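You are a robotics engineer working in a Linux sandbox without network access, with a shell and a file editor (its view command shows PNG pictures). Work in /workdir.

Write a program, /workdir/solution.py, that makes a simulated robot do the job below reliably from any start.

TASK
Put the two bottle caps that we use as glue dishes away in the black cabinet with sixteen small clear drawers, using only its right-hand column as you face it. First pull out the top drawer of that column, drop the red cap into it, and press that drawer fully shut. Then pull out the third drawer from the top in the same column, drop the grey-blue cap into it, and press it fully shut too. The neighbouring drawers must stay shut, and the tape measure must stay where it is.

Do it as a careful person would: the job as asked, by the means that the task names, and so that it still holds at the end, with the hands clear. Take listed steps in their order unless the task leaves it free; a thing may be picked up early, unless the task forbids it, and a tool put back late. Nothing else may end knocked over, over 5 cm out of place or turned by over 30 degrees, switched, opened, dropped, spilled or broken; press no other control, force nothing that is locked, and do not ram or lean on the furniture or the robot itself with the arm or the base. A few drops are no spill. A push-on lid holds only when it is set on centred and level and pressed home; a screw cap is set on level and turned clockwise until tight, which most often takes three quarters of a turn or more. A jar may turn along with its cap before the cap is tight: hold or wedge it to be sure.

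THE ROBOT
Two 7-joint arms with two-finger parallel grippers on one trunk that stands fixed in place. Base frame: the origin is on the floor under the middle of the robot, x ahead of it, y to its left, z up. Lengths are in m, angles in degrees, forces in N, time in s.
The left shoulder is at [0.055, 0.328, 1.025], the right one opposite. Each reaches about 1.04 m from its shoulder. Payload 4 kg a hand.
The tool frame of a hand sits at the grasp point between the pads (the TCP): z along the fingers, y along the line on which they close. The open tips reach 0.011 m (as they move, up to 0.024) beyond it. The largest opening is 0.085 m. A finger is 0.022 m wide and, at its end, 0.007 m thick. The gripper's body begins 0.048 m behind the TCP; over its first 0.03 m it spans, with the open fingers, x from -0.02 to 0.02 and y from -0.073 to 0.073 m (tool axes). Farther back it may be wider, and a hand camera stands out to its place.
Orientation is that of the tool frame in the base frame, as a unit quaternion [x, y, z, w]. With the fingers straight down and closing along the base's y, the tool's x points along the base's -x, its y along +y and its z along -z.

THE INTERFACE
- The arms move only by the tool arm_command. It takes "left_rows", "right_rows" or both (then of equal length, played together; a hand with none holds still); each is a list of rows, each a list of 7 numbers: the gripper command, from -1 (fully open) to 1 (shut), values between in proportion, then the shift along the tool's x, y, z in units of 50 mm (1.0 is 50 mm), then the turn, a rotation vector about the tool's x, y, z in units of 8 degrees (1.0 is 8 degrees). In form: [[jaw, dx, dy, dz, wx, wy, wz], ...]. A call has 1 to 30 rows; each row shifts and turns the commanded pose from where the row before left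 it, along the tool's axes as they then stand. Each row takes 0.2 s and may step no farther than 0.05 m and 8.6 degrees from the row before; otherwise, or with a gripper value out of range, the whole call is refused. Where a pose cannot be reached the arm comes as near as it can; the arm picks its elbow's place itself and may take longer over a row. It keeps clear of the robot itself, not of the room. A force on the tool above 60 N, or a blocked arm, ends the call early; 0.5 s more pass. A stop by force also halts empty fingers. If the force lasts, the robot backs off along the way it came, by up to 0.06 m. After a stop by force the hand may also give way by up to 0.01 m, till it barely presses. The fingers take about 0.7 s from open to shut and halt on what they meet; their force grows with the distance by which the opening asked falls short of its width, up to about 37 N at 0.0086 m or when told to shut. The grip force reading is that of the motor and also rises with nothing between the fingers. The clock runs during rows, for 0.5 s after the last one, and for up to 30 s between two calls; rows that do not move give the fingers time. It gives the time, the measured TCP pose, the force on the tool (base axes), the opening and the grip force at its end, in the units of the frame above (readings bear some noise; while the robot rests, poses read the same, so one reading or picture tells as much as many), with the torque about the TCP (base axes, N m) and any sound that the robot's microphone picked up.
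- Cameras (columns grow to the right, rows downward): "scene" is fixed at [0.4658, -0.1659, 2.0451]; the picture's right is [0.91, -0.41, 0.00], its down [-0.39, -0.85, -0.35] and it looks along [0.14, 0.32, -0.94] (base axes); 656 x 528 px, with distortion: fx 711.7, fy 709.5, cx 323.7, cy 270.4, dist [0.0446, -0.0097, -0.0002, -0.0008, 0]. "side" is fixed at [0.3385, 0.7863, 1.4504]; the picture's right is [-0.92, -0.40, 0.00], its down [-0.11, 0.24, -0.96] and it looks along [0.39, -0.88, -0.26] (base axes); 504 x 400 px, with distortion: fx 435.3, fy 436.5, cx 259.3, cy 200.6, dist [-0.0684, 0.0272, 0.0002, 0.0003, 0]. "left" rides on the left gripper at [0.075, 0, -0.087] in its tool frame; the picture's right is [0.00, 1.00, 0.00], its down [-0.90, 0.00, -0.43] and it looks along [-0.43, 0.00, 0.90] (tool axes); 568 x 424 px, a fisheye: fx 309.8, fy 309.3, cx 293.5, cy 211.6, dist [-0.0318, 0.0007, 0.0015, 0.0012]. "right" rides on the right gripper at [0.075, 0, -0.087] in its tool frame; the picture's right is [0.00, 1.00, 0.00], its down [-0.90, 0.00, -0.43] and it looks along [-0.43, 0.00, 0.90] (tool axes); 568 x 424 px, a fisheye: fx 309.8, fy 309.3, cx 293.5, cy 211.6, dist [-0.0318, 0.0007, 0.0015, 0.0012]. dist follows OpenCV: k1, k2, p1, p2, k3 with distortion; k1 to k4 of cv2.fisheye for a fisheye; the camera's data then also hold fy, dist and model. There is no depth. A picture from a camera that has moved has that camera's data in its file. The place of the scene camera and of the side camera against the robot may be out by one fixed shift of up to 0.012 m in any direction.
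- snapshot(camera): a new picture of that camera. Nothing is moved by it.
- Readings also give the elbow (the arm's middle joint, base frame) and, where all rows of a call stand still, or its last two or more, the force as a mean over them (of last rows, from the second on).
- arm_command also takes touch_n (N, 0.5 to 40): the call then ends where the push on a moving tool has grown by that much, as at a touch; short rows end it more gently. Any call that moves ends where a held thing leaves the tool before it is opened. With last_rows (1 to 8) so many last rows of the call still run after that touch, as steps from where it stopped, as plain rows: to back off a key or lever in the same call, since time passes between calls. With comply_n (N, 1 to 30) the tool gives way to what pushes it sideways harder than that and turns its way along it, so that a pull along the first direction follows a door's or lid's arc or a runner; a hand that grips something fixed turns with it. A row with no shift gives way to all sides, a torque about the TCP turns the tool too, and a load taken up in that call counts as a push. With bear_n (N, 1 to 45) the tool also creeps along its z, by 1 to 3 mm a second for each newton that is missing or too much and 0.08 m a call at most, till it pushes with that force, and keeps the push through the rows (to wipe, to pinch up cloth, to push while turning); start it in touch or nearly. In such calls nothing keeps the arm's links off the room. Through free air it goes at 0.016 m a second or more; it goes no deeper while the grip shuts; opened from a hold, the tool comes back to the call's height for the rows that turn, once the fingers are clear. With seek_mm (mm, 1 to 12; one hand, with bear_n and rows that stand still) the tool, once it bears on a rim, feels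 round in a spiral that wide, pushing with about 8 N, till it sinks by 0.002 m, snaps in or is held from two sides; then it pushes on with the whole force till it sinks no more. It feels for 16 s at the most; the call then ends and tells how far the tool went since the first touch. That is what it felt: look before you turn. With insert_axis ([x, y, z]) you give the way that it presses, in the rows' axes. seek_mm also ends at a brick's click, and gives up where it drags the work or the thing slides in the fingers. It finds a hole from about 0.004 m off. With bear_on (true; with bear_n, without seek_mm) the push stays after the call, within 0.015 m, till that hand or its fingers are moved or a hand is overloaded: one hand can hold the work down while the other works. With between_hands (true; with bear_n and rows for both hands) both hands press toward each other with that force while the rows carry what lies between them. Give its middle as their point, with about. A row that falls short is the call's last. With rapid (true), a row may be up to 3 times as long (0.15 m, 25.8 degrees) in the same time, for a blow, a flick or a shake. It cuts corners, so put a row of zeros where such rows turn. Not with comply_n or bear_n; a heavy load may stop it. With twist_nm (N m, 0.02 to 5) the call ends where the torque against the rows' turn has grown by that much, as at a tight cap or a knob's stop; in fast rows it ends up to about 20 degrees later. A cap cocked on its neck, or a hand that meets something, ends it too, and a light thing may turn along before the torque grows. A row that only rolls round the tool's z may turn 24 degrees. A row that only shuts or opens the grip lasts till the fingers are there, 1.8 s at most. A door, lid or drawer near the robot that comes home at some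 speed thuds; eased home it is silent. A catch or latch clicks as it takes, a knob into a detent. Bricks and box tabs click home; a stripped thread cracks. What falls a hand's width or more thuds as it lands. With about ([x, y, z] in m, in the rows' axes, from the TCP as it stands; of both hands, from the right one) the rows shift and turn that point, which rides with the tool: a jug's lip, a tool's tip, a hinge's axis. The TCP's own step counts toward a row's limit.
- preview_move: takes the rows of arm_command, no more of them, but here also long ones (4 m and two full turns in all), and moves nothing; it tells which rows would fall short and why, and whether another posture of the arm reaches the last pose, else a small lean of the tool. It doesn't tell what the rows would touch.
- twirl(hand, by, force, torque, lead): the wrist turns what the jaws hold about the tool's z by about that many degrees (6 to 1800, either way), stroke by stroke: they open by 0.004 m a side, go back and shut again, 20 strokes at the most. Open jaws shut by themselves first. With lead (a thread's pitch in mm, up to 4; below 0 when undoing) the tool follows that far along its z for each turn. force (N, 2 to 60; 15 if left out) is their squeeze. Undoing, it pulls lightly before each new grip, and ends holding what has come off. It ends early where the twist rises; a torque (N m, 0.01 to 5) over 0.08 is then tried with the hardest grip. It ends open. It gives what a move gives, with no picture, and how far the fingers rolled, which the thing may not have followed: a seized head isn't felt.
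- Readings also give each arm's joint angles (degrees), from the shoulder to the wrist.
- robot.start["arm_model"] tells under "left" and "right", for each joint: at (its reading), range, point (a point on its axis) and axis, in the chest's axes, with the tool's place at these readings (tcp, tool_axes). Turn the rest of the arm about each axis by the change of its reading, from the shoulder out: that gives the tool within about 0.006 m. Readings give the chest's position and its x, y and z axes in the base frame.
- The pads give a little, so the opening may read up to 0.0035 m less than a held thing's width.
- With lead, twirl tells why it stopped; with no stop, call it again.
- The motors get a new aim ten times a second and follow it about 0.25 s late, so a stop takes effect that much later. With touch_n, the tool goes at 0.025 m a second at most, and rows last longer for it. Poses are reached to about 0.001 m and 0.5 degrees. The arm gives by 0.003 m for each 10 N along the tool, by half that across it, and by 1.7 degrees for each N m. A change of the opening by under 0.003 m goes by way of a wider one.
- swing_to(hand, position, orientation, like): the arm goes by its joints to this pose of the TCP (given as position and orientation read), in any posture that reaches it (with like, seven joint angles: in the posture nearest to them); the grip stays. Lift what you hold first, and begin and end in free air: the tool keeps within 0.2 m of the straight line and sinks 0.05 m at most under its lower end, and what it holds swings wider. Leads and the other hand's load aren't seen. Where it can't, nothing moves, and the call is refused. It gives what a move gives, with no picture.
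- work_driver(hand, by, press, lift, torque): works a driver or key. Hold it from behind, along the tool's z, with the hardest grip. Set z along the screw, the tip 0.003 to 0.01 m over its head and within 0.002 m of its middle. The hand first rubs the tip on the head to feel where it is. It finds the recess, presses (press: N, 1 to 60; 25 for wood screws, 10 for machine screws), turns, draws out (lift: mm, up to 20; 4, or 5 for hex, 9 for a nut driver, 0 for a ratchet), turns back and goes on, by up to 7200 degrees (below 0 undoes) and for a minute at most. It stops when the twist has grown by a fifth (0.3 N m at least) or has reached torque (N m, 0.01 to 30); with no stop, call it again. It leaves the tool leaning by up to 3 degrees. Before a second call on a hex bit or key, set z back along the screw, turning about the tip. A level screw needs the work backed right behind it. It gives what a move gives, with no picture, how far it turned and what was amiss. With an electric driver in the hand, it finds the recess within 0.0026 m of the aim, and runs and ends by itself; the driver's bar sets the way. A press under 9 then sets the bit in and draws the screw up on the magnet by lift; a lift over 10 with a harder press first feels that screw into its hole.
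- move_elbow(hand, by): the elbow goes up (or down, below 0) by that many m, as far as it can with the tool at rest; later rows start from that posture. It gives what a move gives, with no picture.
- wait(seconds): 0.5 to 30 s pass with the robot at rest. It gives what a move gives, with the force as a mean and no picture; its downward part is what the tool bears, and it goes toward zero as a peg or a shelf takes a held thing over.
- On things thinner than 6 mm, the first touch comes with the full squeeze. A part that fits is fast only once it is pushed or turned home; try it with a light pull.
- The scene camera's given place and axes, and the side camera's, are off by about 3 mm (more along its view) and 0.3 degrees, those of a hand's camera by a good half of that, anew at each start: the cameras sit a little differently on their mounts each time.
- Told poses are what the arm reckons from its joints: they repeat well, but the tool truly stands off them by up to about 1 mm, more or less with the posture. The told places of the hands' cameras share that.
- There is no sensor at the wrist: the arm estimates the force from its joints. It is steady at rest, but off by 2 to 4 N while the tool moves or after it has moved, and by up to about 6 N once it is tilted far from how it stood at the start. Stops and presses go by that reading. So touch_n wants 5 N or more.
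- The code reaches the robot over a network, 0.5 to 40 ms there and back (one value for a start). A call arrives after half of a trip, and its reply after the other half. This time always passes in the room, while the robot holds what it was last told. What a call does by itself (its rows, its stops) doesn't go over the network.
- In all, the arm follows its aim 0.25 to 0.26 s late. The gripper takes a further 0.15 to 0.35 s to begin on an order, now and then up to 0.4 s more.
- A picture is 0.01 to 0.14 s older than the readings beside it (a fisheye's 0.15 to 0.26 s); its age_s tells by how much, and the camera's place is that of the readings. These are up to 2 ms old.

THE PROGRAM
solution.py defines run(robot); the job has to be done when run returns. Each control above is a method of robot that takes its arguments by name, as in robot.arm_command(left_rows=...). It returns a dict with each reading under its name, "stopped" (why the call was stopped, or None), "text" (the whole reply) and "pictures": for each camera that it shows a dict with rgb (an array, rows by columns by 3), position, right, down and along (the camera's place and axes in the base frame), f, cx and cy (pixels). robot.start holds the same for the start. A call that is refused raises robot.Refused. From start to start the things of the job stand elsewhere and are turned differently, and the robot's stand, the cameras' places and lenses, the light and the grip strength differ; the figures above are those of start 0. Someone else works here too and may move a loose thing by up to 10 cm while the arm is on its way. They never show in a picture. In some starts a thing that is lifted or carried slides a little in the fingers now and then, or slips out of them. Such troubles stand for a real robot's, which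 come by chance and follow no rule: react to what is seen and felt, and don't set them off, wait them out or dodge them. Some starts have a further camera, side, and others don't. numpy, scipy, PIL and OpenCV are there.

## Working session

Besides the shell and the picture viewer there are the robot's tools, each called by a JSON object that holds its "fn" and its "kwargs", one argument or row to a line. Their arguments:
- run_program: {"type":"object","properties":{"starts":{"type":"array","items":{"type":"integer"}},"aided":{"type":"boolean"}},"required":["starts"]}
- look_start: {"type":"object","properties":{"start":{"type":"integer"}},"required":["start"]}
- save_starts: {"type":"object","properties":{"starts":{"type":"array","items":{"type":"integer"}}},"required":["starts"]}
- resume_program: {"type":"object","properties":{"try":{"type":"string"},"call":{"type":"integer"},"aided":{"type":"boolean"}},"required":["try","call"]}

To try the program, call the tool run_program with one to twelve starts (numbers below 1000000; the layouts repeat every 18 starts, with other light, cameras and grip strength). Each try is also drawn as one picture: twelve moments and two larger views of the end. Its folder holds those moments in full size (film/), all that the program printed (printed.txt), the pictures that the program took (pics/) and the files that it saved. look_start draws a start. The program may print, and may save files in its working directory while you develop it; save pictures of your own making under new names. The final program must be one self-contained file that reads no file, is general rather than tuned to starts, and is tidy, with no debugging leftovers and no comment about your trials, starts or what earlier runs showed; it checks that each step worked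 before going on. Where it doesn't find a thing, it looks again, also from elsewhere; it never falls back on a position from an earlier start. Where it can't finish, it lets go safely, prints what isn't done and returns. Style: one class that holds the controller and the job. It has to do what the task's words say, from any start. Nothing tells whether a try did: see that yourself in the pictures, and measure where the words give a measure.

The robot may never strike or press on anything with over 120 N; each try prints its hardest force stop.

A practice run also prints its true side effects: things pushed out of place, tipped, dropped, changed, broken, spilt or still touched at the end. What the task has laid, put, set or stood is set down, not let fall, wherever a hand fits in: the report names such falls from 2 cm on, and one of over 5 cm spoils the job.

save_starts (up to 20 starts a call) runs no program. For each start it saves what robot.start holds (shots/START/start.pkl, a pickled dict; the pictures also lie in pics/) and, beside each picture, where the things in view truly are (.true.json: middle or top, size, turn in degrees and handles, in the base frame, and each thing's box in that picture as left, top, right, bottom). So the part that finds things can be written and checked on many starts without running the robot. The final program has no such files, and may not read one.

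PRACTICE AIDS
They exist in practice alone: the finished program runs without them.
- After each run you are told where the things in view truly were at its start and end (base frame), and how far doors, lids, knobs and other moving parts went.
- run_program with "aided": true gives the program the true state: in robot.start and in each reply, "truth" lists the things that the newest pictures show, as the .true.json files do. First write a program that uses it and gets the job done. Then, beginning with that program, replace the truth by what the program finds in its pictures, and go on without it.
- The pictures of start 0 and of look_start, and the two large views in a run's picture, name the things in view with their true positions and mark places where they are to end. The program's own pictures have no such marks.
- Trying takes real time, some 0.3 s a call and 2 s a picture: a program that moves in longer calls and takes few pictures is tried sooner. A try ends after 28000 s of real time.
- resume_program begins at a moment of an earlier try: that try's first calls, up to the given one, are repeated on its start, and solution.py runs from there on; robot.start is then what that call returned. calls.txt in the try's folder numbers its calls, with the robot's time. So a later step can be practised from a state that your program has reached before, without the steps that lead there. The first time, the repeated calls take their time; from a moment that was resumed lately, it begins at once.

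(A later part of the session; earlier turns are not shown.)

```bash
cd /workdir && wc -l dev/main.py && cat dev/main.py
```

```text
765 dev/main.py
"""Put two bottle caps away in the right-hand column of the small-parts cabinet.

The left hand does the work, guided by its own camera and by touch; the right hand stands aside.

Places on and around the cabinet are given in the cabinet's frame: its origin is on the front of
the top right drawer, at the middle of the pull tab; x points into the cabinet, y to the left and
z up. The hand's attitude is a pitch (the fingers' lean ahead from straight down) and a yaw (the
way they lean, from the cabinet's x). Lengths are in m, angles in degrees, forces in N.
"""
import cv2
import numpy as np
from scipy.ndimage import map_coordinates
from scipy.optimize import minimize
from scipy.spatial.transform import Rotation

# The job: each cap, and its drawer's row counted from the top.
JOB = (("red", 0), ("grey-blue", 2))
ROW_NAMES = ("top", "second", "third", "bottom")

# The cabinet and its drawers; a drawer's heights are from its tab.
COLUMN_PITCH, ROW_PITCH = 0.097, 0.073
FRONT_HALF_WIDTH, FRONT_BOTTOM, RIM, DRAWER_FLOOR = 0.0445, -0.0365, 0.0265, -0.032
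TAB_WIDTH, TAB_LENGTH = 0.0555, 0.022
CABINET_SIDE, CABINET_TOP, CABINET_DEPTH, TABLE = 0.055, 0.035, 0.16, -0.263
TRAVEL, PULL, STAND_OFF = 0.125, 0.119, 0.036
EDGE_SETBACK = 0.0028

# The loose things, and the part of the chest's top on which they are looked for (x and y ranges).
CAP_RADIUS, CAP_HEIGHT = 0.0152, 0.012
TAPE_RADIUS, TAPE_HEIGHT = 0.042, 0.07
WORKTOP = ((-0.30, 0.17), (-0.46, 0.42))

# The hand: its openings and pitches for each use, and its shape with the fingers set for a cap,
# as boxes (lowest corner, highest corner) in the tool frame.
WIDE, ROUND_TAB, ROUND_CAP = 0.085, 0.072, 0.052
TAB_PITCH, CAP_PITCH = 45.0, 18.0
PAD_HALF_WIDTH = 0.011
HAND_BOXES = (
    ((-0.011, 0.026, -0.015), (0.011, 0.040, 0.016)),
    ((-0.011, 0.026, 0.016), (0.011, 0.034, 0.021)),
    ((-0.015, 0.026, -0.045), (0.015, 0.060, -0.016)),
    ((-0.020, 0.000, -0.085), (0.020, 0.071, -0.045)),
    ((-0.040, 0.000, -0.150), (0.040, 0.040, -0.095)),
    ((-0.057, 0.000, -0.120), (-0.030, 0.020, -0.080)),
    ((0.063, 0.000, -0.114), (0.098, 0.015, -0.081)),
    ((0.035, 0.000, -0.172), (0.080, 0.045, -0.130)),
    ((-0.045, 0.000, -0.350), (0.045, 0.045, -0.150)),
)
WORK_POSTURE = (-60.0, -10.0, -110.0, 95.0, 30.0, 60.0, 130.0)
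FIRST_VIEW = (0.32, 0.22, 1.27)
TRIES = 6


class CapStower:
    """The controller and the job."""

    def __init__(self, robot):
        self.robot = robot
        self.state = robot.start
        self.opening = {"left": WIDE, "right": WIDE}
        self.origin = np.zeros(3)
        self.axes = np.eye(3)
        self.cabinet_found = False
        self.open_row = None
        self.caps = {}
        self.tape = None
        self.holding = False

        model = robot.start["arm_model"]["left"]
        shoulder, elbow, wrist = (np.array(model["point"][i]) for i in (1, 3, 5))
        self.shoulder = robot.start["chest position"] + shoulder @ np.array(robot.start["chest axes"])
        self.arm_length = np.linalg.norm(elbow - shoulder) + np.linalg.norm(wrist - elbow)
        self.hand_length = np.linalg.norm(model["tcp"] - wrist)
        self.hand_points = self.sample_hand()
        flat_or_on_edge = [(0, 0, 1)] + [(np.cos(a), np.sin(a), 0) for a in np.arange(12) * np.pi / 12]
        self.cap_shapes = [self.cylinder(CAP_RADIUS, CAP_HEIGHT, axis) for axis in flat_or_on_edge]

    # ------------------------------------------------------------------ the job

    def run(self):
        """Do the job; where a step fails for good, let go and tell what is left."""
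        left_to_do = list(JOB)
        try:
            self.get_ready()
            self.find_cabinet()
            while left_to_do:
                self.put_away(*left_to_do[0])
                left_to_do.pop(0)
            self.withdraw()
            print("Done: both caps are in their drawers, and the drawers are shut.")
        except (RuntimeError, self.robot.Refused) as trouble:
            print(f"Stopped: {trouble}.")
            self.give_up()
            for colour, row in left_to_do:
                print(f"Not done: the {colour} cap is not shut away in the {ROW_NAMES[row]} drawer.")
            if self.open_row is not None:
                print(f"Not done: the {ROW_NAMES[self.open_row]} drawer is not shut.")

    def put_away(self, colour, row):
        """Open the drawer, bring the cap until it is seen inside, and shut the drawer."""
        self.open_drawer(row)
        for _ in range(TRIES):
            if not self.pick_up(colour):
                self.bring_into_the_open(colour, row)
            elif self.deliver(colour, row):
                print(f"The {colour} cap lies in the {ROW_NAMES[row]} drawer.")
                self.shut_drawer(row)
                return
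        raise RuntimeError(f"the {colour} cap would not go into its drawer")

    def get_ready(self):
        """Stand the right hand aside and give the left wrist room to turn to the right."""
        self.move((0.25, -0.58, 1.22), self.attitude(0, -40), hand="right")
        self.move((FIRST_VIEW[0], self.pose()[0][1], FIRST_VIEW[2]), self.attitude(30))
        like = np.array(WORK_POSTURE)
        if self.state["left_joint angles"][0] > 0:
            like[:3] = like[0] + 180, -like[1], like[2] + 180
        facing = self.attitude(TAB_PITCH)
        self.state = self.robot.swing_to(
            hand="left", position=list(FIRST_VIEW), like=like.tolist(),
            orientation=Rotation.from_matrix(facing).as_quat().tolist())
        self.go(FIRST_VIEW, facing)

    def withdraw(self):
        """Leave the hand open, well clear of the cabinet and the chest."""
        self.opening["left"] = WIDE
        self.go((-0.24, -0.03, 0.03), self.attitude(TAB_PITCH))

    def give_up(self):
        """Put down what is held, shut what is open and withdraw, each as far as it still goes."""
        steps = [self.let_go]
        if self.open_row is not None:
            steps.append(lambda: self.shut_drawer(self.open_row))
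        if self.cabinet_found:
            steps.append(self.withdraw)
        for step in steps:
            try:
                step()
            except (RuntimeError, self.robot.Refused) as trouble:
                print(f"While letting go: {trouble}.")

    def let_go(self):
        """Set a held cap down on the chest, or else just open the fingers and back away."""
        if self.holding and self.grips():
            self.set_down()
        else:
            self.set_fingers(max(self.opening["left"], self.state["left_width"] + 0.008))
            position, attitude = self.pose()
            self.move(position - 0.05 * attitude[:, 2], attitude, touch_n=10)

    # ------------------------------------------------------------------ the drawers

    def find_cabinet(self):
        """Find the cabinet from afar, measure it from close by and make its frame the one in use."""
        for shift, yaw in (((0, 0, 0), 0), ((0, -0.15, 0), 0), ((-0.04, 0.10, 0), 15), ((0, -0.10, 0), -25)):
            self.go(np.add(FIRST_VIEW, shift), self.attitude(TAB_PITCH, yaw))
            picture = self.look()
            place, match = self.fit_cabinet(picture, self.search_cabinet(picture))
            if match > 0.5:
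                break
        else:
            raise RuntimeError("the cabinet is not to be seen")
        self.use_frame(place)
        self.cabinet_found = True
        self.measure_cabinet()

    def measure_cabinet(self):
        """Correct the cabinet's frame by a picture from close by."""
        for back in (0.13, 0.16, 0.10):
            self.travel((-back, 0, 0), self.attitude(TAB_PITCH))
            yaw = np.degrees(np.arctan2(self.axes[1, 0], self.axes[0, 0]))
            place, match = self.fit_cabinet(self.look(), np.append(self.origin, yaw))
            if match > 0.5:
                self.use_frame(place)
                return
        raise RuntimeError("the cabinet's drawers cannot be made out from close by")

    def at_front(self, row, out=0.0):
        """The TCP's place with a fingertip each side of the tab, that far before the shut drawer's front."""
        return np.array([-self.fingertip_reach(ROUND_TAB, TAB_PITCH) - out, 0, 0.007 - row * ROW_PITCH])

    def open_drawer(self, row):
        """Pull the drawer out by its tab; where that fails, look again and try a little to one side."""
        for aside in (0, 0.006, -0.006, 0):
            self.shift_frame((0, aside, 0))
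            if self.pinch_tab(row) and self.pull_out(row):
                return
            if self.open_row is not None:
                self.shut_drawer(row)
            self.measure_cabinet()
        raise RuntimeError(f"the {ROW_NAMES[row]} drawer would not come out")

    def pinch_tab(self, row):
        """Feel where the drawer's front is and close on the tab's two ends. True if the tab is held."""
        facing = self.attitude(TAB_PITCH)
        self.opening["left"] = ROUND_TAB
        self.travel(self.at_front(row, STAND_OFF), facing)
        if self.press(self.at_front(row), (1, 0, 0), 7):
            self.shift_frame((self.pose()[0][0] - self.at_front(row)[0], 0, 0))
            self.go(self.at_front(row, 0.0055), facing)
            self.set_fingers(TAB_WIDTH - 0.009)
            if self.pinches_tab():
                return True
            self.set_fingers(ROUND_TAB)
        self.go(self.at_front(row, STAND_OFF), facing)
        return False

    def pull_out(self, row):
        """Draw the pinched tab along the drawer's runner and let it go. True if the drawer came out."""
        facing = self.attitude(TAB_PITCH)
        self.open_row = row
        start = self.pose()[0]
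        self.move(start - (0.012, 0, 0), facing, step=0.004, comply_n=4)
        self.shift_frame((0, self.pose()[0][1], 0))
        self.move((start[0] - PULL, 0, start[2]), facing, step=0.012, comply_n=4)
        pulled = start[0] - self.pose()[0][0]
        came_out = self.pinches_tab() and pulled > PULL - 0.008
        self.set_fingers(ROUND_TAB)
        self.go(self.at_front(row, TRAVEL + STAND_OFF), facing)
        if came_out:
            print(f"The {ROW_NAMES[row]} drawer is out by {pulled * 1000:.0f} mm.")
        return came_out

    def shut_drawer(self, row):
        """Push on the front, a fingertip each side of the tab, till it stands where it was felt shut."""
        facing = self.attitude(TAB_PITCH)
        self.opening["left"] = ROUND_TAB
        self.travel(self.at_front(row, TRAVEL + STAND_OFF), facing)
        for force in (10, 15, 20):
            pressed = self.press(self.at_front(row), (1, 0, 0), force)
            gap = self.at_front(row)[0] - self.pose()[0][0]
            self.go(self.at_front(row, gap + STAND_OFF), facing, step=0.015)
            if pressed and gap < 0.0015:
                self.open_row = None
                print(f"The {ROW_NAMES[row]} drawer is shut.")
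                return
        raise RuntimeError(f"the {ROW_NAMES[row]} drawer would not shut")

    # ------------------------------------------------------------------ the caps

    def pick_up(self, colour):
        """Find the cap and take it. False if it is hidden or has no room for the hand around it."""
        for _ in range(TRIES):
            if not self.search_cap(colour):
                return False
            grasp = self.line_up(colour)
            if grasp is None and colour in self.caps:
                return False
            if grasp is not None and self.grasp_cap(*grasp):
                return True
        raise RuntimeError(f"the {colour} cap cannot be gripped")

    def search_cap(self, colour):
        """Look over the chest's top from one place after another till the cap is seen."""
        self.opening["left"] = WIDE
        for place, pitch, yaw in (((-0.27, -0.17, 0.25), 22, 0), ((-0.25, -0.28, 0.20), 30, -15),
                                  ((-0.25, 0.05, 0.22), 25, 0), ((-0.24, -0.12, 0.12), 35, 25),
                                  ((-0.25, 0.22, 0.22), 25, 10)):
            self.travel_leaning(np.add(place, (0, 0, TABLE)), pitch, yaw)
            if self.note_things(self.look(), colour):
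                return True
        return self.note_things(self.look("scene"), colour)

    def line_up(self, colour):
        """Come over the cap, nearer and nearer, following it where it has been moved.

        Gives the grasp and the way to it; None if there is no room or the cap has gone from sight.
        """
        for _ in range(TRIES):
            cap = self.caps[colour]
            grasp = self.plan_grasp(colour)
            if grasp is None:
                return None
            position, attitude, way = grasp
            self.opening["left"] = ROUND_CAP
            for distance in (0.09, 0.035):
                if distance > 0.05:
                    self.travel(position - distance * way, attitude)
                else:
                    self.move(position - distance * way, attitude, step=0.01, touch_n=8)
                if not self.note_things(self.look(), colour):
                    self.move(position - 0.09 * way, attitude)
                    return None
                shift = self.caps[colour] - cap
                if np.linalg.norm(shift) > 0.01:
                    self.move(position - 0.09 * way, attitude)
                    break
                position, cap = position + shift, self.caps[colour]
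            else:
                return position, attitude, way
        raise RuntimeError(f"the {colour} cap does not keep still")

    def grasp_cap(self, position, attitude, way):
        """Go down till the fingertips touch the chest, close them just above it and lift."""
        self.move(position - 0.009 * way, attitude, step=0.005, touch_n=7)
        if self.press(position, (0, 0, -1), 6):
            rise = self.pose()[0][2] - position[2]
            self.move(position + (0, 0, rise + 0.0045), attitude)
            self.set_fingers(0.0)
            self.holding = self.grips()
            if self.holding:
                self.shift_frame((0, 0, rise))
            else:
                self.set_fingers(ROUND_CAP)
        self.move(position - 0.09 * way, attitude, step=0.02)
        self.holding = self.holding and self.grips()
        return self.holding

    def deliver(self, colour, row):
        """Lower the cap into the drawer as deep as the hand goes and let go. True if it is inside."""
        rim = RIM - row * ROW_PITCH
        middle = np.array([-0.078, 0, rim])
        above = middle + (0, 0, 0.045)
        self.travel_leaning(above - (0.02, 0.125, 0), CAP_PITCH, -5)
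        if self.grips():
            self.travel_leaning(above, CAP_PITCH)
        released = self.grips() and self.lower_and_release(middle)
        self.holding = False
        self.caps.pop(colour, None)
        if self.pose()[0][2] < above[2] - 0.01 and released:
            self.move(above, self.leaning(above, CAP_PITCH), step=0.015)
        self.opening["left"] = WIDE
        return self.seen_in_drawer(colour, row) or (released and not self.search_cap(colour))
< truncated lines 326-506 >
..."left"] = opening
        self.state = self.robot.arm_command(left_rows=[[self.jaw(), 0, 0, 0, 0, 0, 0]] * 2)

    def move(self, position, attitude, step=0.03, hand="left", **options):
        """Move straight to a pose. True if the hand got there unhindered."""
        start, first = self.pose(hand)
        shift = np.asarray(position) - start
        turn = Rotation.from_matrix(first.T @ attitude).as_rotvec()
        count = int(max(np.linalg.norm(shift) / step, np.degrees(np.linalg.norm(turn)) / 6)) + 1
        rows = []
        for index in range(count):
            axes = first @ Rotation.from_rotvec(turn * index / count).as_matrix()
            row = np.concatenate([shift @ axes / 0.05, np.degrees(turn) / 8]) / count
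            rows.append([self.jaw(hand)] + row.tolist())
        for index in range(0, count, 30):
            self.state = self.robot.arm_command(**{hand + "_rows": rows[index:index + 30]}, **options)
            if self.state["stopped"]:
                return False
        reached, last = self.pose(hand)
        askew = Rotation.from_matrix(last.T @ attitude).magnitude()
        return np.linalg.norm(reached - position) < 0.005 and askew < np.radians(3)

    def go(self, position, attitude, step=0.03):
        """A move through free air, which has to arrive."""
        if not (self.move(position, attitude, step) or self.move(position, attitude, 0.01, touch_n=10)):
            raise RuntimeError(f"the hand did not get to its place ({self.state['stopped'] or 'out of reach'})")

    def travel(self, position, attitude):
        """Go to a pose by the first way that leaves room: straight, or round by the chest's front."""
        start, goal = self.pose(), (np.asarray(position, float), attitude)
        (x0, y0, z0), (x1, y1, z1) = start[0], goal[0]
        top = max(z0, z1, TABLE + 0.12)
        out = min(x0, x1, -TRAVEL - TAB_LENGTH - 0.04)
        detours = ([], [(x1, y1, top)], [(x0, y0, top)], [(x0, y0, top), (x1, y1, top)],
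                   [(out, y0, z0), (out, y1, z1)], [(out, y0, top), (out, y1, top)],
                   [(out - 0.05, y0, top), (out - 0.05, y1, top)])
        pitch = np.degrees(np.arccos(-max(start[1][2, 2], attitude[2, 2])))
        ways = [[(np.array(via), self.leaning(np.array(via), pitch)) for via in vias] + [goal] for vias in detours]
        enough = min(0.018, self.clearance(*start), self.clearance(*goal)) - 0.001
        way = max(ways, key=lambda poses: min(enough, self.path_clearance([start] + poses)))
        for pose in way:
            self.go(*pose)

    def travel_leaning(self, position, pitch, yaw=0.0):
        position = np.asarray(position, float)
        self.travel(position, self.leaning(position, pitch, yaw))

    def press(self, aim, direction, force):
        """Feel along a direction for a surface expected at aim. True if it is felt, and not far too soon."""
        attitude, direction, early = self.pose()[1], np.asarray(direction, float), 0.009
        for end, step in ((-early, 0.005), (0.02, 0.002), (0.02, 0.002)):
            if (aim - self.pose()[0]) @ direction > 0.002 - end:
                self.move(aim + end * direction, attitude, step=step, touch_n=force)
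                if self.state["stopped"] and (aim - self.pose()[0]) @ direction < early:
                    return True
        return False

    # ------------------------------------------------------------------ seeing

    def look(self, camera="left"):
        return self.robot.snapshot(camera=camera)["pictures"][camera]

    @staticmethod
    def project(picture, points):
        """The pixels at which base-frame points show."""
        offset = points - np.asarray(picture["position"])
        x, y, z = (offset @ np.asarray(picture[axis]) for axis in ("right", "down", "along"))
        k = picture.get("dist", np.zeros(5))
        if picture.get("model") == "fisheye":
            radius = np.hypot(x, y) + 1e-12
            angle = np.arctan2(radius, z)
            scale = angle * np.polyval([k[3], k[2], k[1], k[0], 1], angle ** 2) / radius
            u, v = x * scale, y * scale
        else:
            x, y = x / z, y / z
            r2 = x * x + y * y
            scale = np.polyval([k[4], k[1], k[0], 1], r2)
            u = x * scale + 2 * k[2] * x * y + k[3] * (r2 + 2 * x * x)
            v = y * scale + 2 * k[3] * x * y + k[2] * (r2 + 2 * y * y)
        return np.stack([picture["f"] * u + picture["cx"], picture.get("fy", picture["f"]) * v + picture["cy"]], -1)

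    def locate(self, picture, pixel, height):
        """The point at that height which shows at a pixel, in the frame in use; None if there is none."""
        lens = np.array([[picture["f"], 0, picture["cx"]],
                         [0, picture.get("fy", picture["f"]), picture["cy"]], [0, 0, 1]])
        undistort = cv2.fisheye.undistortPoints if picture.get("model") == "fisheye" else cv2.undistortPoints
        x, y = undistort(np.array([[pixel]], float), lens, np.array(picture.get("dist", np.zeros(5)), float))[0, 0]
        ray = np.array([x, y, 1]) @ np.array([picture[axis] for axis in ("right", "down", "along")]) @ self.axes
        eye = self.from_base(picture["position"])
        return eye + ray * (height - eye[2]) / ray[2] if ray[2] < -0.1 else None

    @staticmethod
    def brightness(picture):
        grey = cv2.GaussianBlur(picture["rgb"].astype(np.float32).mean(axis=2), (0, 0), 0.7)
        return np.log(grey + 20)

    def search_cabinet(self, picture):
        """Match the dark grid round sixteen pale fronts over all distances and yaws: (x, y, z, yaw)."""
        cell = 0.004
        across = np.arange(-CABINET_SIDE, 3 * COLUMN_PITCH + CABINET_SIDE, cell / 4)
        up = np.arange(TABLE, CABINET_TOP, cell / 4)
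        in_column = (np.abs(across[:, None] - np.arange(4) * COLUMN_PITCH) < FRONT_HALF_WIDTH).any(axis=1)
        from_tab = up[:, None] + np.arange(4) * ROW_PITCH
        in_row = ((from_tab > FRONT_BOTTOM) & (from_tab < RIM)).any(axis=1)
        pattern = cv2.resize(np.outer(in_row, in_column).astype(np.float32), None, fx=0.25, fy=0.25,
                             interpolation=cv2.INTER_AREA)
        pattern = cv2.GaussianBlur(pattern, (0, 0), 0.8)
        shade = self.brightness(picture)
        ys, zs = np.meshgrid(np.arange(-0.55, 0.55, cell), np.arange(0.72, 1.34, cell))
        eye = np.array(picture["position"]) * (1, 1, 0)
        best, best_match = None, -1
        for yaw in np.arange(-20, 21, 5.0):
            ahead, left, _ = Rotation.from_euler("z", yaw, degrees=True).as_matrix().T
            plane = ys[..., None] * left + zs[..., None] * (0, 0, 1)
            for distance in np.geomspace(0.22, 0.85, 70):
                points = eye + distance * ahead + plane
                flat = cv2.remap(shade, self.project(picture, points).astype(np.float32), None,
                                 cv2.INTER_LINEAR, borderValue=float(shade.mean()))
                flat -= cv2.blur(flat, (9, 9))
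                matches = cv2.matchTemplate(flat, pattern, cv2.TM_CCOEFF_NORMED)
                _, match, _, (column, line) = cv2.minMaxLoc(matches)
                if match > best_match:
                    corner = points[line, column] + (CABINET_SIDE - cell / 2) * left - (0, 0, TABLE + cell / 2)
                    best, best_match = np.append(corner, yaw), match
        return best

    def fit_cabinet(self, picture, place):
        """Settle the drawer fronts' edges on the picture's. Gives the place, and the share that fits."""
        edges, inward = [], []
        for column in range(4):
            for row in range(4):
                y, z = column * COLUMN_PITCH, -row * ROW_PITCH
                for part in np.linspace(-0.75, 0.75, 8):
                    height = z + (RIM + FRONT_BOTTOM + part * (RIM - FRONT_BOTTOM)) / 2
                    edges += [(0, y - FRONT_HALF_WIDTH, height), (0, y + FRONT_HALF_WIDTH, height),
                              (0, y + part * FRONT_HALF_WIDTH, z + FRONT_BOTTOM),
                              (0, y + part * FRONT_HALF_WIDTH, z + RIM)]
                    inward += [(0, 1, 0), (0, -1, 0), (0, 0, 1), (0, 0, -1)]
        edges, inward = np.array(edges) + (EDGE_SETBACK, 0, 0), np.array(inward)
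        shade = self.brightness(picture)
        units = np.array([0.001, 0.001, 0.001, 0.2])

        def contrast(trial, span):
            axes = Rotation.from_euler("z", trial[3], degrees=True).as_matrix()
            points = trial[:3] + np.stack([edges + span * inward, edges - span * inward]) @ axes.T
            pixels = self.project(picture, points)
            pale, dark = map_coordinates(shade, [pixels[..., 1], pixels[..., 0]], order=1, cval=np.nan)
            return pale - dark

        for span, size in ((0.004, 6), (0.002, 2)):
            result = minimize(lambda v: -np.nansum(np.tanh(contrast(place + v * units, span))), np.zeros(4),
                              method="Nelder-Mead", options={"initial_simplex": size * np.eye(5, 4), "xatol": 0.03})
            place = place + result.x * units
        steps = contrast(place, 0.003)
        return place, np.sum(steps > 0.2) / max(np.isfinite(steps).sum(), len(steps) / 2)

    def note_things(self, picture, colour):
        """Take the places of the caps and the tape measure from a picture. True if that cap shows."""
        for name, _ in JOB:
            place = self.find_cap(picture, name, TABLE, WORKTOP)
            if place is not None:
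                self.caps[name] = place
            elif name == colour:
                self.caps.pop(name, None)
        tape = self.find_tape(picture)
        if tape is not None:
            self.tape = tape
        return colour in self.caps

    @staticmethod
    def tints(picture):
        """The shares of red, green and blue in each pixel, and its brightness."""
        rgb = cv2.GaussianBlur(picture["rgb"].astype(np.float32), (0, 0), 0.8) + 10
        total = rgb.sum(axis=2)
        return rgb[..., 0] / total, rgb[..., 1] / total, rgb[..., 2] / total, total / 3

    @staticmethod
    def cylinder(radius, length, axis=(0, 0, 1)):
        """Points on the two rims of a cylinder about its middle."""
        angles = np.linspace(0, 2 * np.pi, 24, endpoint=False)
        rims = [(radius * np.cos(a), radius * np.sin(a), end * length / 2) for a in angles for end in (-1, 1)]
        return Rotation.align_vectors([axis], [(0, 0, 1)])[0].apply(rims)

    def blobs(self, picture, mask, level, region, shapes):
        """Blobs of a mask that show whole and could be one of the shapes, resting on that level in the region.

        Yields how well the outlines agree (the first shape is favoured), the shape's middle, the blob
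        and a ring round the blob.
        """
        count, labels, stats, centroids = cv2.connectedComponentsWithStats(mask.astype(np.uint8))
        for label in np.flatnonzero(stats[1:, cv2.CC_STAT_AREA] > 80) + 1:
            left, top, width, height, area = stats[label]
            if min(left, top, mask.shape[1] - left - width, mask.shape[0] - top - height) == 0:
                continue
            blob, agreement, place = labels == label, 0.5, None
            for shape in shapes:
                middle = self.locate(picture, centroids[label], level - shape[:, 2].min())
                if middle is None or not all(low < value < high for value, (low, high) in zip(middle, region)):
                    break
                pixels = self.project(picture, self.origin + (middle + shape) @ self.axes.T)
                outline = cv2.convexHull(pixels.astype(np.float32))
                if not 0.25 < area / cv2.contourArea(outline) < 2:
                    break
                model = cv2.fillConvexPoly(np.zeros(mask.shape, np.uint8), np.int32(outline * 16), 1, shift=4) > 0
                overlap = np.count_nonzero(blob & model) / np.count_nonzero(blob | model)
                if shape is not shapes[0]:
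                    overlap -= 0.05
                if overlap > agreement:
                    agreement, place = overlap, middle
            if place is not None:
                apart = cv2.distanceTransform((~blob).astype(np.uint8), cv2.DIST_L2, 3)
                yield agreement, place, blob, (apart > 2.5) & (apart < 6)

    def find_cap(self, picture, colour, level, region):
        """The middle of that cap if it rests on that level in the region, else None.

        A poorer match will do where the cap was seen last.
        """
        found = []
        for agreement, middle in self.cap_candidates(picture, colour, level, region):
            expected = colour in self.caps and np.linalg.norm(middle - self.caps[colour]) < 0.025
            if agreement > (0.65 if expected else 0.85):
                found.append((agreement, middle))
        return max(found, key=lambda candidate: candidate[0])[1] if found else None

    def cap_candidates(self, picture, colour, level, region):
        """Blobs of that cap's colour, cut out at many thresholds: how cap-like each is, and its middle.

        The red cap is told from the wood by its hue, which lasts where the picture is too bright.
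        """
        red, green, blue, light = self.tints(picture)
        if colour == "red":
            tint, cuts, least_step = red - 3 * green + 2 * blue, np.geomspace(0.02, 0.5, 18) - 0.04, 0.03
        else:
            tint, cuts, least_step = blue - red, np.arange(-0.21, 0.11, 0.015), 0.06
        for cut in cuts:
            for agreement, middle, blob, ring in self.blobs(picture, tint > cut, level, region, self.cap_shapes):
                r, g, b = (np.median(share[blob]) for share in (red, green, blue))
                if colour == "red":
                    coloured = r - g > 0.05 and abs(g - b) < 0.7 * (r - g)
                else:
                    coloured = b - r > -0.08 and r - g < 0.04 and np.percentile(tint[blob], 90) < 0.15
                stands_out = np.median(tint[blob]) - np.median(tint[ring]) > least_step
                if coloured and stands_out and np.median(light[blob]) > 30:
                    yield agreement, middle

    def find_tape(self, picture):
        """The middle of the tape measure, a dark body with blue parts on the wood, if it shows whole."""
        red, green, blue, light = self.tints(picture)
        shape = self.cylinder(0.027, 0.058)
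        best, best_agreement = None, 0.0
        for cut in (0.04, 0.07, 0.10, 0.13):
            mask = cv2.morphologyEx((red - blue < cut).astype(np.uint8), cv2.MORPH_CLOSE, np.ones((3, 3)))
            for agreement, middle, blob, ring in self.blobs(picture, mask, TABLE, WORKTOP, [shape]):
                dark = np.median(light[blob]) < 0.8 * np.median(light[ring])
                if dark and np.mean((blue - red)[blob] > 0.12) > 0.02 and agreement > best_agreement:
                    best, best_agreement = middle, agreement
        return best


def run(robot):
    CapStower(robot).run()
```

```bash
cd /workdir && ls runs | tail -20; cat dev/log.py dev/place.py dev/drop.py dev/patch.py dev/lg.sh
```

```text
005_start2
005_start3
005_start5
005_start6
005_start7
005_start8
006_start22
006_start27
006_start28
006_start29
006_start30
006_start33
006_start34
006_start35
009_start114
009_start137
009_start20
010_start108
010_start121
010_start132


class Logged(CapStower):
    def __init__(self, robot):
        super().__init__(robot); self.f = open('log.txt', 'w'); self.n = 0
    def say(self, *a):
        np.set_printoptions(precision=4, suppress=True, linewidth=250)
        print(f"{self.state['clock']:6.1f}", *a, file=self.f, flush=True)
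    def move(self, position, attitude, step=0.03, hand='left', **o):
        ok = super().move(position, attitude, step, hand, **o); s = self.state; p, R = self.pose(hand)
        self.say('  mv', np.array(position, float), 'p%.0f y%.0f' % (np.degrees(np.arccos(-attitude[2, 2])), np.degrees(np.arctan2(-attitude[0, 1], attitude[1, 1]))), o or '',
                 'err', np.round((p - position) * 1000, 1), 'F', s[hand + '_wrist_force'], 'w', s[hand + '_width'], 'q', np.round(s[hand + '_joint angles']).astype(int), 'elb', np.round(s[hand + '_elbow'], 2),
                 '' if ok else 'NOK ' + str(s['stopped'])[:90], [x for x in s['text'].split('\n') if 'heard' in x] or '')
        return ok
    def look(self, camera='left'):
        p = super().look(camera); self.n += 1; self.say('look', self.n, camera)
        import pickle, inspect
        who = inspect.stack()[1].function
        pickle.dump(dict(pic=dict(p), origin=self.origin, axes=self.axes, open_row=self.open_row), open(f'{self.n:02d}_{who}.pkl', 'wb'))
        return p


def _wrap(name):
    def f(self, *a, **k):
        r = getattr(CapStower, name)(self, *a, **k)
        extra = {'note_things': lambda: ({n: self.origin + self.axes @ c for n, c in self.caps.items()}, 'tape', None if self.tape is None else self.origin + self.axes @ self.tape),
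                 'set_fingers': lambda: (self.state['left_width'], self.state['left_grip_force']),
                 'grasp_cap': lambda: ('origin', self.origin),
                 'get_ready': lambda: self.state['left_joint angles'],
                 'open_drawer': lambda: ('origin', self.origin),
                 'plan_grasp': lambda: r and ('room', self.clearance(r[0], r[1], [c for n, c in self.caps.items() if n != a[0]]), 'way', r[2])}.get(name, lambda: '')()
        self.say(name, [x for x in a if isinstance(x, (str, int, float))], '->', (r is not None) if name in ('plan_grasp', 'line_up') else r, extra)
        return r
    setattr(Logged, name, f)


for _n in 'get_ready search_cabinet fit_cabinet note_things plan_grasp line_up grasp_cap set_fingers open_drawer pinch_tab pull_out shut_drawer lower_and_release seen_in_drawer deliver set_down bring_into_the_open press'.split():
    _wrap(_n)


def run(robot):
    Logged(robot).run()


class Placer(Logged):
    """Practice only: stands the caps in awkward places and spoils the cabinet's estimate."""
    def measure_cabinet(self):
        super().measure_cabinet(); self.shift_frame((0, -0.008, 0))
    def put_at(self, colour, x, y):
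        self.caps[colour] = np.array([x, y, TABLE + .006]); g = self.plan_grasp(colour); self.caps.pop(colour)
        self.say('PLACE', colour, x, y, g is not None)
        if g is None: return
        p, a, w = g
        self.travel(p - .09 * w, a); self.move(p - .012 * w, a, step=.005, touch_n=6); self.move(p + (0, 0, .0045), a, step=.002, touch_n=6)
        self.set_fingers(ROUND_CAP); self.holding = False; self.move(p - .09 * w, a)
    def put_away(self, colour, row):
        if row == 2:
            self.pick_up(colour); self.put_at(colour, -0.055, 0.0)
        self.open_drawer(row)
        spots = ((-.035, -.10), (-.05, .03), (-.04, -.33), (-.25, -.35)) if row == 0 else ((-.06, -.085), (-.125, -0.01), (-.15, .1))
        for x, y in spots:
            if not self.holding and not self.pick_up(colour):
                self.bring_into_the_open(colour, row); self.pick_up(colour)
            self.put_at(colour, x, y)
        for _ in range(TRIES):
            if not self.holding and not self.pick_up(colour):
                self.bring_into_the_open(colour, row)
            elif self.deliver(colour, row):
                return self.shut_drawer(row)


def run(robot):
    Placer(robot).run()


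class Dropper(Logged):
    """Practice only: lets the cap fall, to try the recovery."""
    def put_away(self, colour, row):
        self.open_drawer(row)
        rng = np.random.default_rng(int(abs(self.origin[0]) * 1e6))
        for pitch in (18, 45, 70, 85):
            if not self.pick_up(colour):
                self.bring_into_the_open(colour, row); continue
            p = np.array([rng.uniform(-.19, -.15), rng.uniform(-.24, -.16), TABLE + rng.uniform(.16, .28)])
            self.travel(p, self.attitude(pitch, 0)); self.set_fingers(.06); self.holding = False
            self.state = self.robot.wait(seconds=2.0); self.caps.pop(colour, None)
            self.say('DROP', pitch, self.origin + p)
        for _ in range(TRIES):
            if not self.pick_up(colour):
                self.bring_into_the_open(colour, row)
            elif self.deliver(colour, row):
                return self.shut_drawer(row)


def run(robot):
    Dropper(robot).run()
class P:
    def __init__(s,f='dev/main.py'): s.f=f; s.t=open(f).read()
    def rep(s,a,b):
        assert s.t.count(a)==1,(a,s.t.count(a)); s.t=s.t.replace(a,b)
    def between(s,a,b,new):
        assert s.t.count(a)==1,(a,s.t.count(a)); i=s.t.index(a); j=s.t.index(b,i); s.t=s.t[:i]+new+s.t[j:]
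    def save(s): open(s.f,'w').write(s.t); open('solution.py','w').write(open('dev/main.py').read()+open('dev/log.py').read())
sed -E "s/array//g; s/np\.//g; s/float64//g; s/; the commanded.*//; s/ elb \[[^]]*\]//; s/stopped in row//; s/\(left hand\)//; s/'touch_n': /t/; s/the force on the tool changed.*/touch/; s/ +/ /g" $1/log.txt
```

```bash
cd /workdir && sed -n 322,510p dev/main.py; cp dev/main.py solution.py
```

```text
        self.opening["left"] = WIDE
        return self.seen_in_drawer(colour, row) or (released and not self.search_cap(colour))

    def lower_and_release(self, middle):
        """From above the drawer's middle, sink till the knuckles are at its rim and open a little."""
        attitude = self.leaning(middle, CAP_PITCH, spare=0.012)
        lean = np.arccos(-attitude[2, 2])
        deepest = middle - (0, 0, 0.0205 * np.cos(lean) - 0.013 * np.sin(lean))
        self.move(deepest + (0, 0, 0.02), attitude, step=0.008, touch_n=7)
        if not self.move(deepest, attitude, step=0.002, touch_n=6):
            self.move(self.pose()[0] + (0, 0, 0.0015), attitude)
        inside = self.grips() and self.pose()[0][2] < deepest[2] + 0.015
        if inside:
            self.set_fingers(self.state["left_width"] + 0.008)
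            return True
        above = middle + (0, 0, 0.045)
        self.move(above, self.leaning(above, CAP_PITCH), step=0.015)
        if self.grips():
            self.set_down()
        return False

    def seen_in_drawer(self, colour, row):
        """Look down into the open drawer for the cap, from a second place if need be."""
        level = -row * ROW_PITCH
        inside = ((-TRAVEL, 0.02), (-FRONT_HALF_WIDTH, FRONT_HALF_WIDTH))
        for x, height in ((-0.078, 0.09), (-0.12, 0.05)):
            self.travel_leaning((x, 0, level + RIM + height), CAP_PITCH)
            if self.find_cap(self.look(), colour, level + DRAWER_FLOOR, inside) is not None:
                return True
        return False

    def bring_into_the_open(self, colour, row):
        """The open drawer hides the cap or is in the hand's way: shut it while the cap is moved."""
        if self.seen_in_drawer(colour, row):
            return
        self.shut_drawer(row)
        if not self.pick_up(colour):
            state = "has no room for the hand around it" if colour in self.caps else "is nowhere to be seen"
            raise RuntimeError(f"the {colour} cap {state}")
        self.set_down()
        self.open_drawer(row)

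    def set_down(self):
        """Put the held cap on a free part of the chest's top."""
        taken = list(self.caps.values()) + ([] if self.tape is None else [self.tape])
        spots = [np.array([x, y, TABLE]) for x in (-0.20, -0.15) for y in (-0.16, -0.21, -0.26)]
        spot = max(spots, key=lambda s: min([0.11] + [np.linalg.norm((s - t)[:2]) for t in taken]))
        attitude = self.leaning(spot + (0, 0, 0.12), CAP_PITCH)
        self.travel(spot + (0, 0, 0.12), attitude)
        self.move(spot + (0, 0, 0.05), attitude, step=0.02)
        self.move(spot + (0, 0, 0.018), attitude, step=0.003, touch_n=6)
        self.move(self.pose()[0] + (0, 0, 0.001), attitude)
        self.set_fingers(ROUND_CAP)
        self.holding = False
        self.move(spot + (0, 0, 0.12), attitude)

    # ------------------------------------------------------------------ planning

    def plan_grasp(self, colour):
        """Choose the hand's pose on the cap and its way in: (position, attitude, way) or None."""
        cap = self.caps[colour]
        others = [place for name, place in self.caps.items() if name != colour]
        to_cap = cap - self.from_base(self.shoulder)
        heading = np.degrees(np.arctan2(to_cap[1], to_cap[0]))
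        best, best_score = None, -np.inf
        for yaw in np.arange(heading + 15, heading + 116, 10):
            for pitch in (CAP_PITCH, 24, 30, 36, 42, 47):
                attitude = self.attitude(pitch, yaw)
                tip = np.array([0.005, 0, self.tip_length(ROUND_CAP)])
                position = cap - attitude @ tip
                position[2] = TABLE + self.fingertip_reach(ROUND_CAP, 90 - pitch)
                for slant in (0.0, 1.0):
                    way = attitude[:, 2] * (slant, slant, 1)
                    way /= -way[2]
                    path = [position - distance * way for distance in (0, 0.02, 0.05, 0.09)]
                    if not all(self.reaches(point, attitude) for point in path):
                        continue
                    room = min(self.clearance(point, attitude, others) for point in path)
                    score = min(room, 0.022) - 1e-4 * pitch - 4e-5 * abs(yaw - heading - 40) - 5e-4 * slant
                    if room > 0.001 and score > best_score:
                        best, best_score = (position, attitude, way), score
        return best

    def clearance(self, position, attitude, caps=()):
        """The least distance from the hand to the cabinet, the wall, the tape measure and those caps."""
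        points = position + self.hand_points @ attitude.T
        far_side = 3 * COLUMN_PITCH + CABINET_SIDE
        boxes = [((0, -CABINET_SIDE, TABLE), (CABINET_DEPTH, far_side, CABINET_TOP)),
                 ((-TAB_LENGTH, -TAB_WIDTH / 2, -3 * ROW_PITCH - 0.002), (0, far_side, 0.002)),
                 ((CABINET_DEPTH, -2, -2), (2, 2, 2))]
        if self.open_row is not None:
            level = -self.open_row * ROW_PITCH
            boxes += [((-PULL, -FRONT_HALF_WIDTH, level + FRONT_BOTTOM), (0, FRONT_HALF_WIDTH, level + RIM)),
                      ((-PULL - TAB_LENGTH, -TAB_WIDTH / 2, level - 0.002), (0, TAB_WIDTH / 2, level + 0.002))]
        gaps = [np.maximum(np.subtract(low, points), points - high) for low, high in boxes]
        cylinders = [(cap, CAP_RADIUS, CAP_HEIGHT) for cap in caps]
        if self.tape is not None:
            cylinders.append((self.tape, TAPE_RADIUS, TAPE_HEIGHT))
        for middle, radius, height in cylinders:
            aside = np.linalg.norm(points[:, :2] - middle[:2], axis=1) - radius
            gaps.append(np.column_stack([aside, points[:, 2] - TABLE - height]))
        return min(np.linalg.norm(np.maximum(gap, 0), axis=1).min() for gap in gaps)

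    def path_clearance(self, poses):
        """The least clearance along straight moves through those poses."""
        room = np.inf
        for (start, first), (end, last) in zip(poses, poses[1:]):
            turn = Rotation.from_matrix(first.T @ last).as_rotvec()
            count = int(np.linalg.norm(end - start) / 0.012 + np.linalg.norm(turn) / 0.1) + 2
            for part in np.linspace(0, 1, count):
                attitude = first @ Rotation.from_rotvec(part * turn).as_matrix()
                room = min(room, self.clearance(start + part * (end - start), attitude))
        return room

    def reaches(self, position, attitude, spare=0.02):
        """Whether the wrist is within the arm's length of the shoulder, with that much to spare."""
        wrist = position - self.hand_length * attitude[:, 2]
        return np.linalg.norm(wrist - self.from_base(self.shoulder)) < self.arm_length - spare

    def leaning(self, position, pitch, yaw=0.0, spare=0.025):
        """The attitude with that pitch, or as much more as it takes to reach the place."""
        while pitch < 65 and not self.reaches(position, self.attitude(pitch, yaw), spare):
            pitch += 1
        return self.attitude(pitch, yaw)

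    @staticmethod
    def attitude(pitch, yaw=0.0):
        """The tool's axes for that pitch and yaw; the fingers close level, the camera is behind."""
        return Rotation.from_euler("ZY", (yaw, 180 - pitch), degrees=True).as_matrix()

    @staticmethod
    def tip_length(opening):
        """How far the fingertips stand beyond the TCP at that opening."""
        return float(np.interp(opening, (0.0, 0.031, 0.055, 0.067, WIDE), (0.024, 0.0238, 0.021, 0.019, 0.011)))

    def fingertip_reach(self, opening, lean):
        """How far the fingertips' corner stands before the TCP, toward a face they lean from by that angle."""
        lean = np.radians(lean)
        return self.tip_length(opening) * np.sin(lean) + PAD_HALF_WIDTH * np.cos(lean)

    @staticmethod
    def sample_hand():
        """Points all over the hand's surface, in the tool frame."""
        points = []
        for low, high in HAND_BOXES:
            spacing = 0.008 if high[2] > -0.05 else 0.016
            lines = [np.linspace(a, b, int((b - a) / spacing) + 2) for a, b in zip(low, high)]
            grid = np.stack(np.meshgrid(*lines), -1).reshape(-1, 3)
            points.append(grid[((grid == low) | (grid == high)).any(axis=1)])
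        points = np.vstack(points)
        return np.vstack([points, points * (1, -1, 1)])

    # ------------------------------------------------------------------ moving

    def use_frame(self, place):
        """Give all places from now on in the frame of a cabinet at that (x, y, z, yaw)."""
        self.origin = np.array(place[:3])
        self.axes = Rotation.from_euler("z", place[3], degrees=True).as_matrix()

    def shift_frame(self, shift):
        """Correct the cabinet's frame by what the hand has felt."""
        self.origin = self.origin + self.axes @ shift

    def from_base(self, point):
        return (np.asarray(point) - self.origin) @ self.axes

    def pose(self, hand="left"):
        """The measured position and attitude of a hand, in the frame in use."""
        attitude = Rotation.from_quat(self.state[hand + "_orientation"]).as_matrix()
        return self.from_base(self.state[hand + "_position"]), self.axes.T @ attitude

    def jaw(self, hand="left"):
        return float(np.clip(1 - 2 * self.opening[hand] / WIDE, -1, 1))

    def grips(self):
        """Whether the shut fingers have something between them."""
        return self.opening["left"] == 0 and 0.007 < self.state["left_width"] < 0.04

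    def pinches_tab(self):
        return abs(self.state["left_width"] - TAB_WIDTH) < 0.005

    def set_fingers(self, opening):
        self.opening["left"] = opening
        self.state = self.robot.arm_command(left_rows=[[self.jaw(), 0, 0, 0, 0, 0, 0]] * 2)

    def move(self, position, attitude, step=0.03, hand="left", **options):
        """Move straight to a pose. True if the hand got there unhindered."""
        start, first = self.pose(hand)
        shift = np.asarray(position) - start
```

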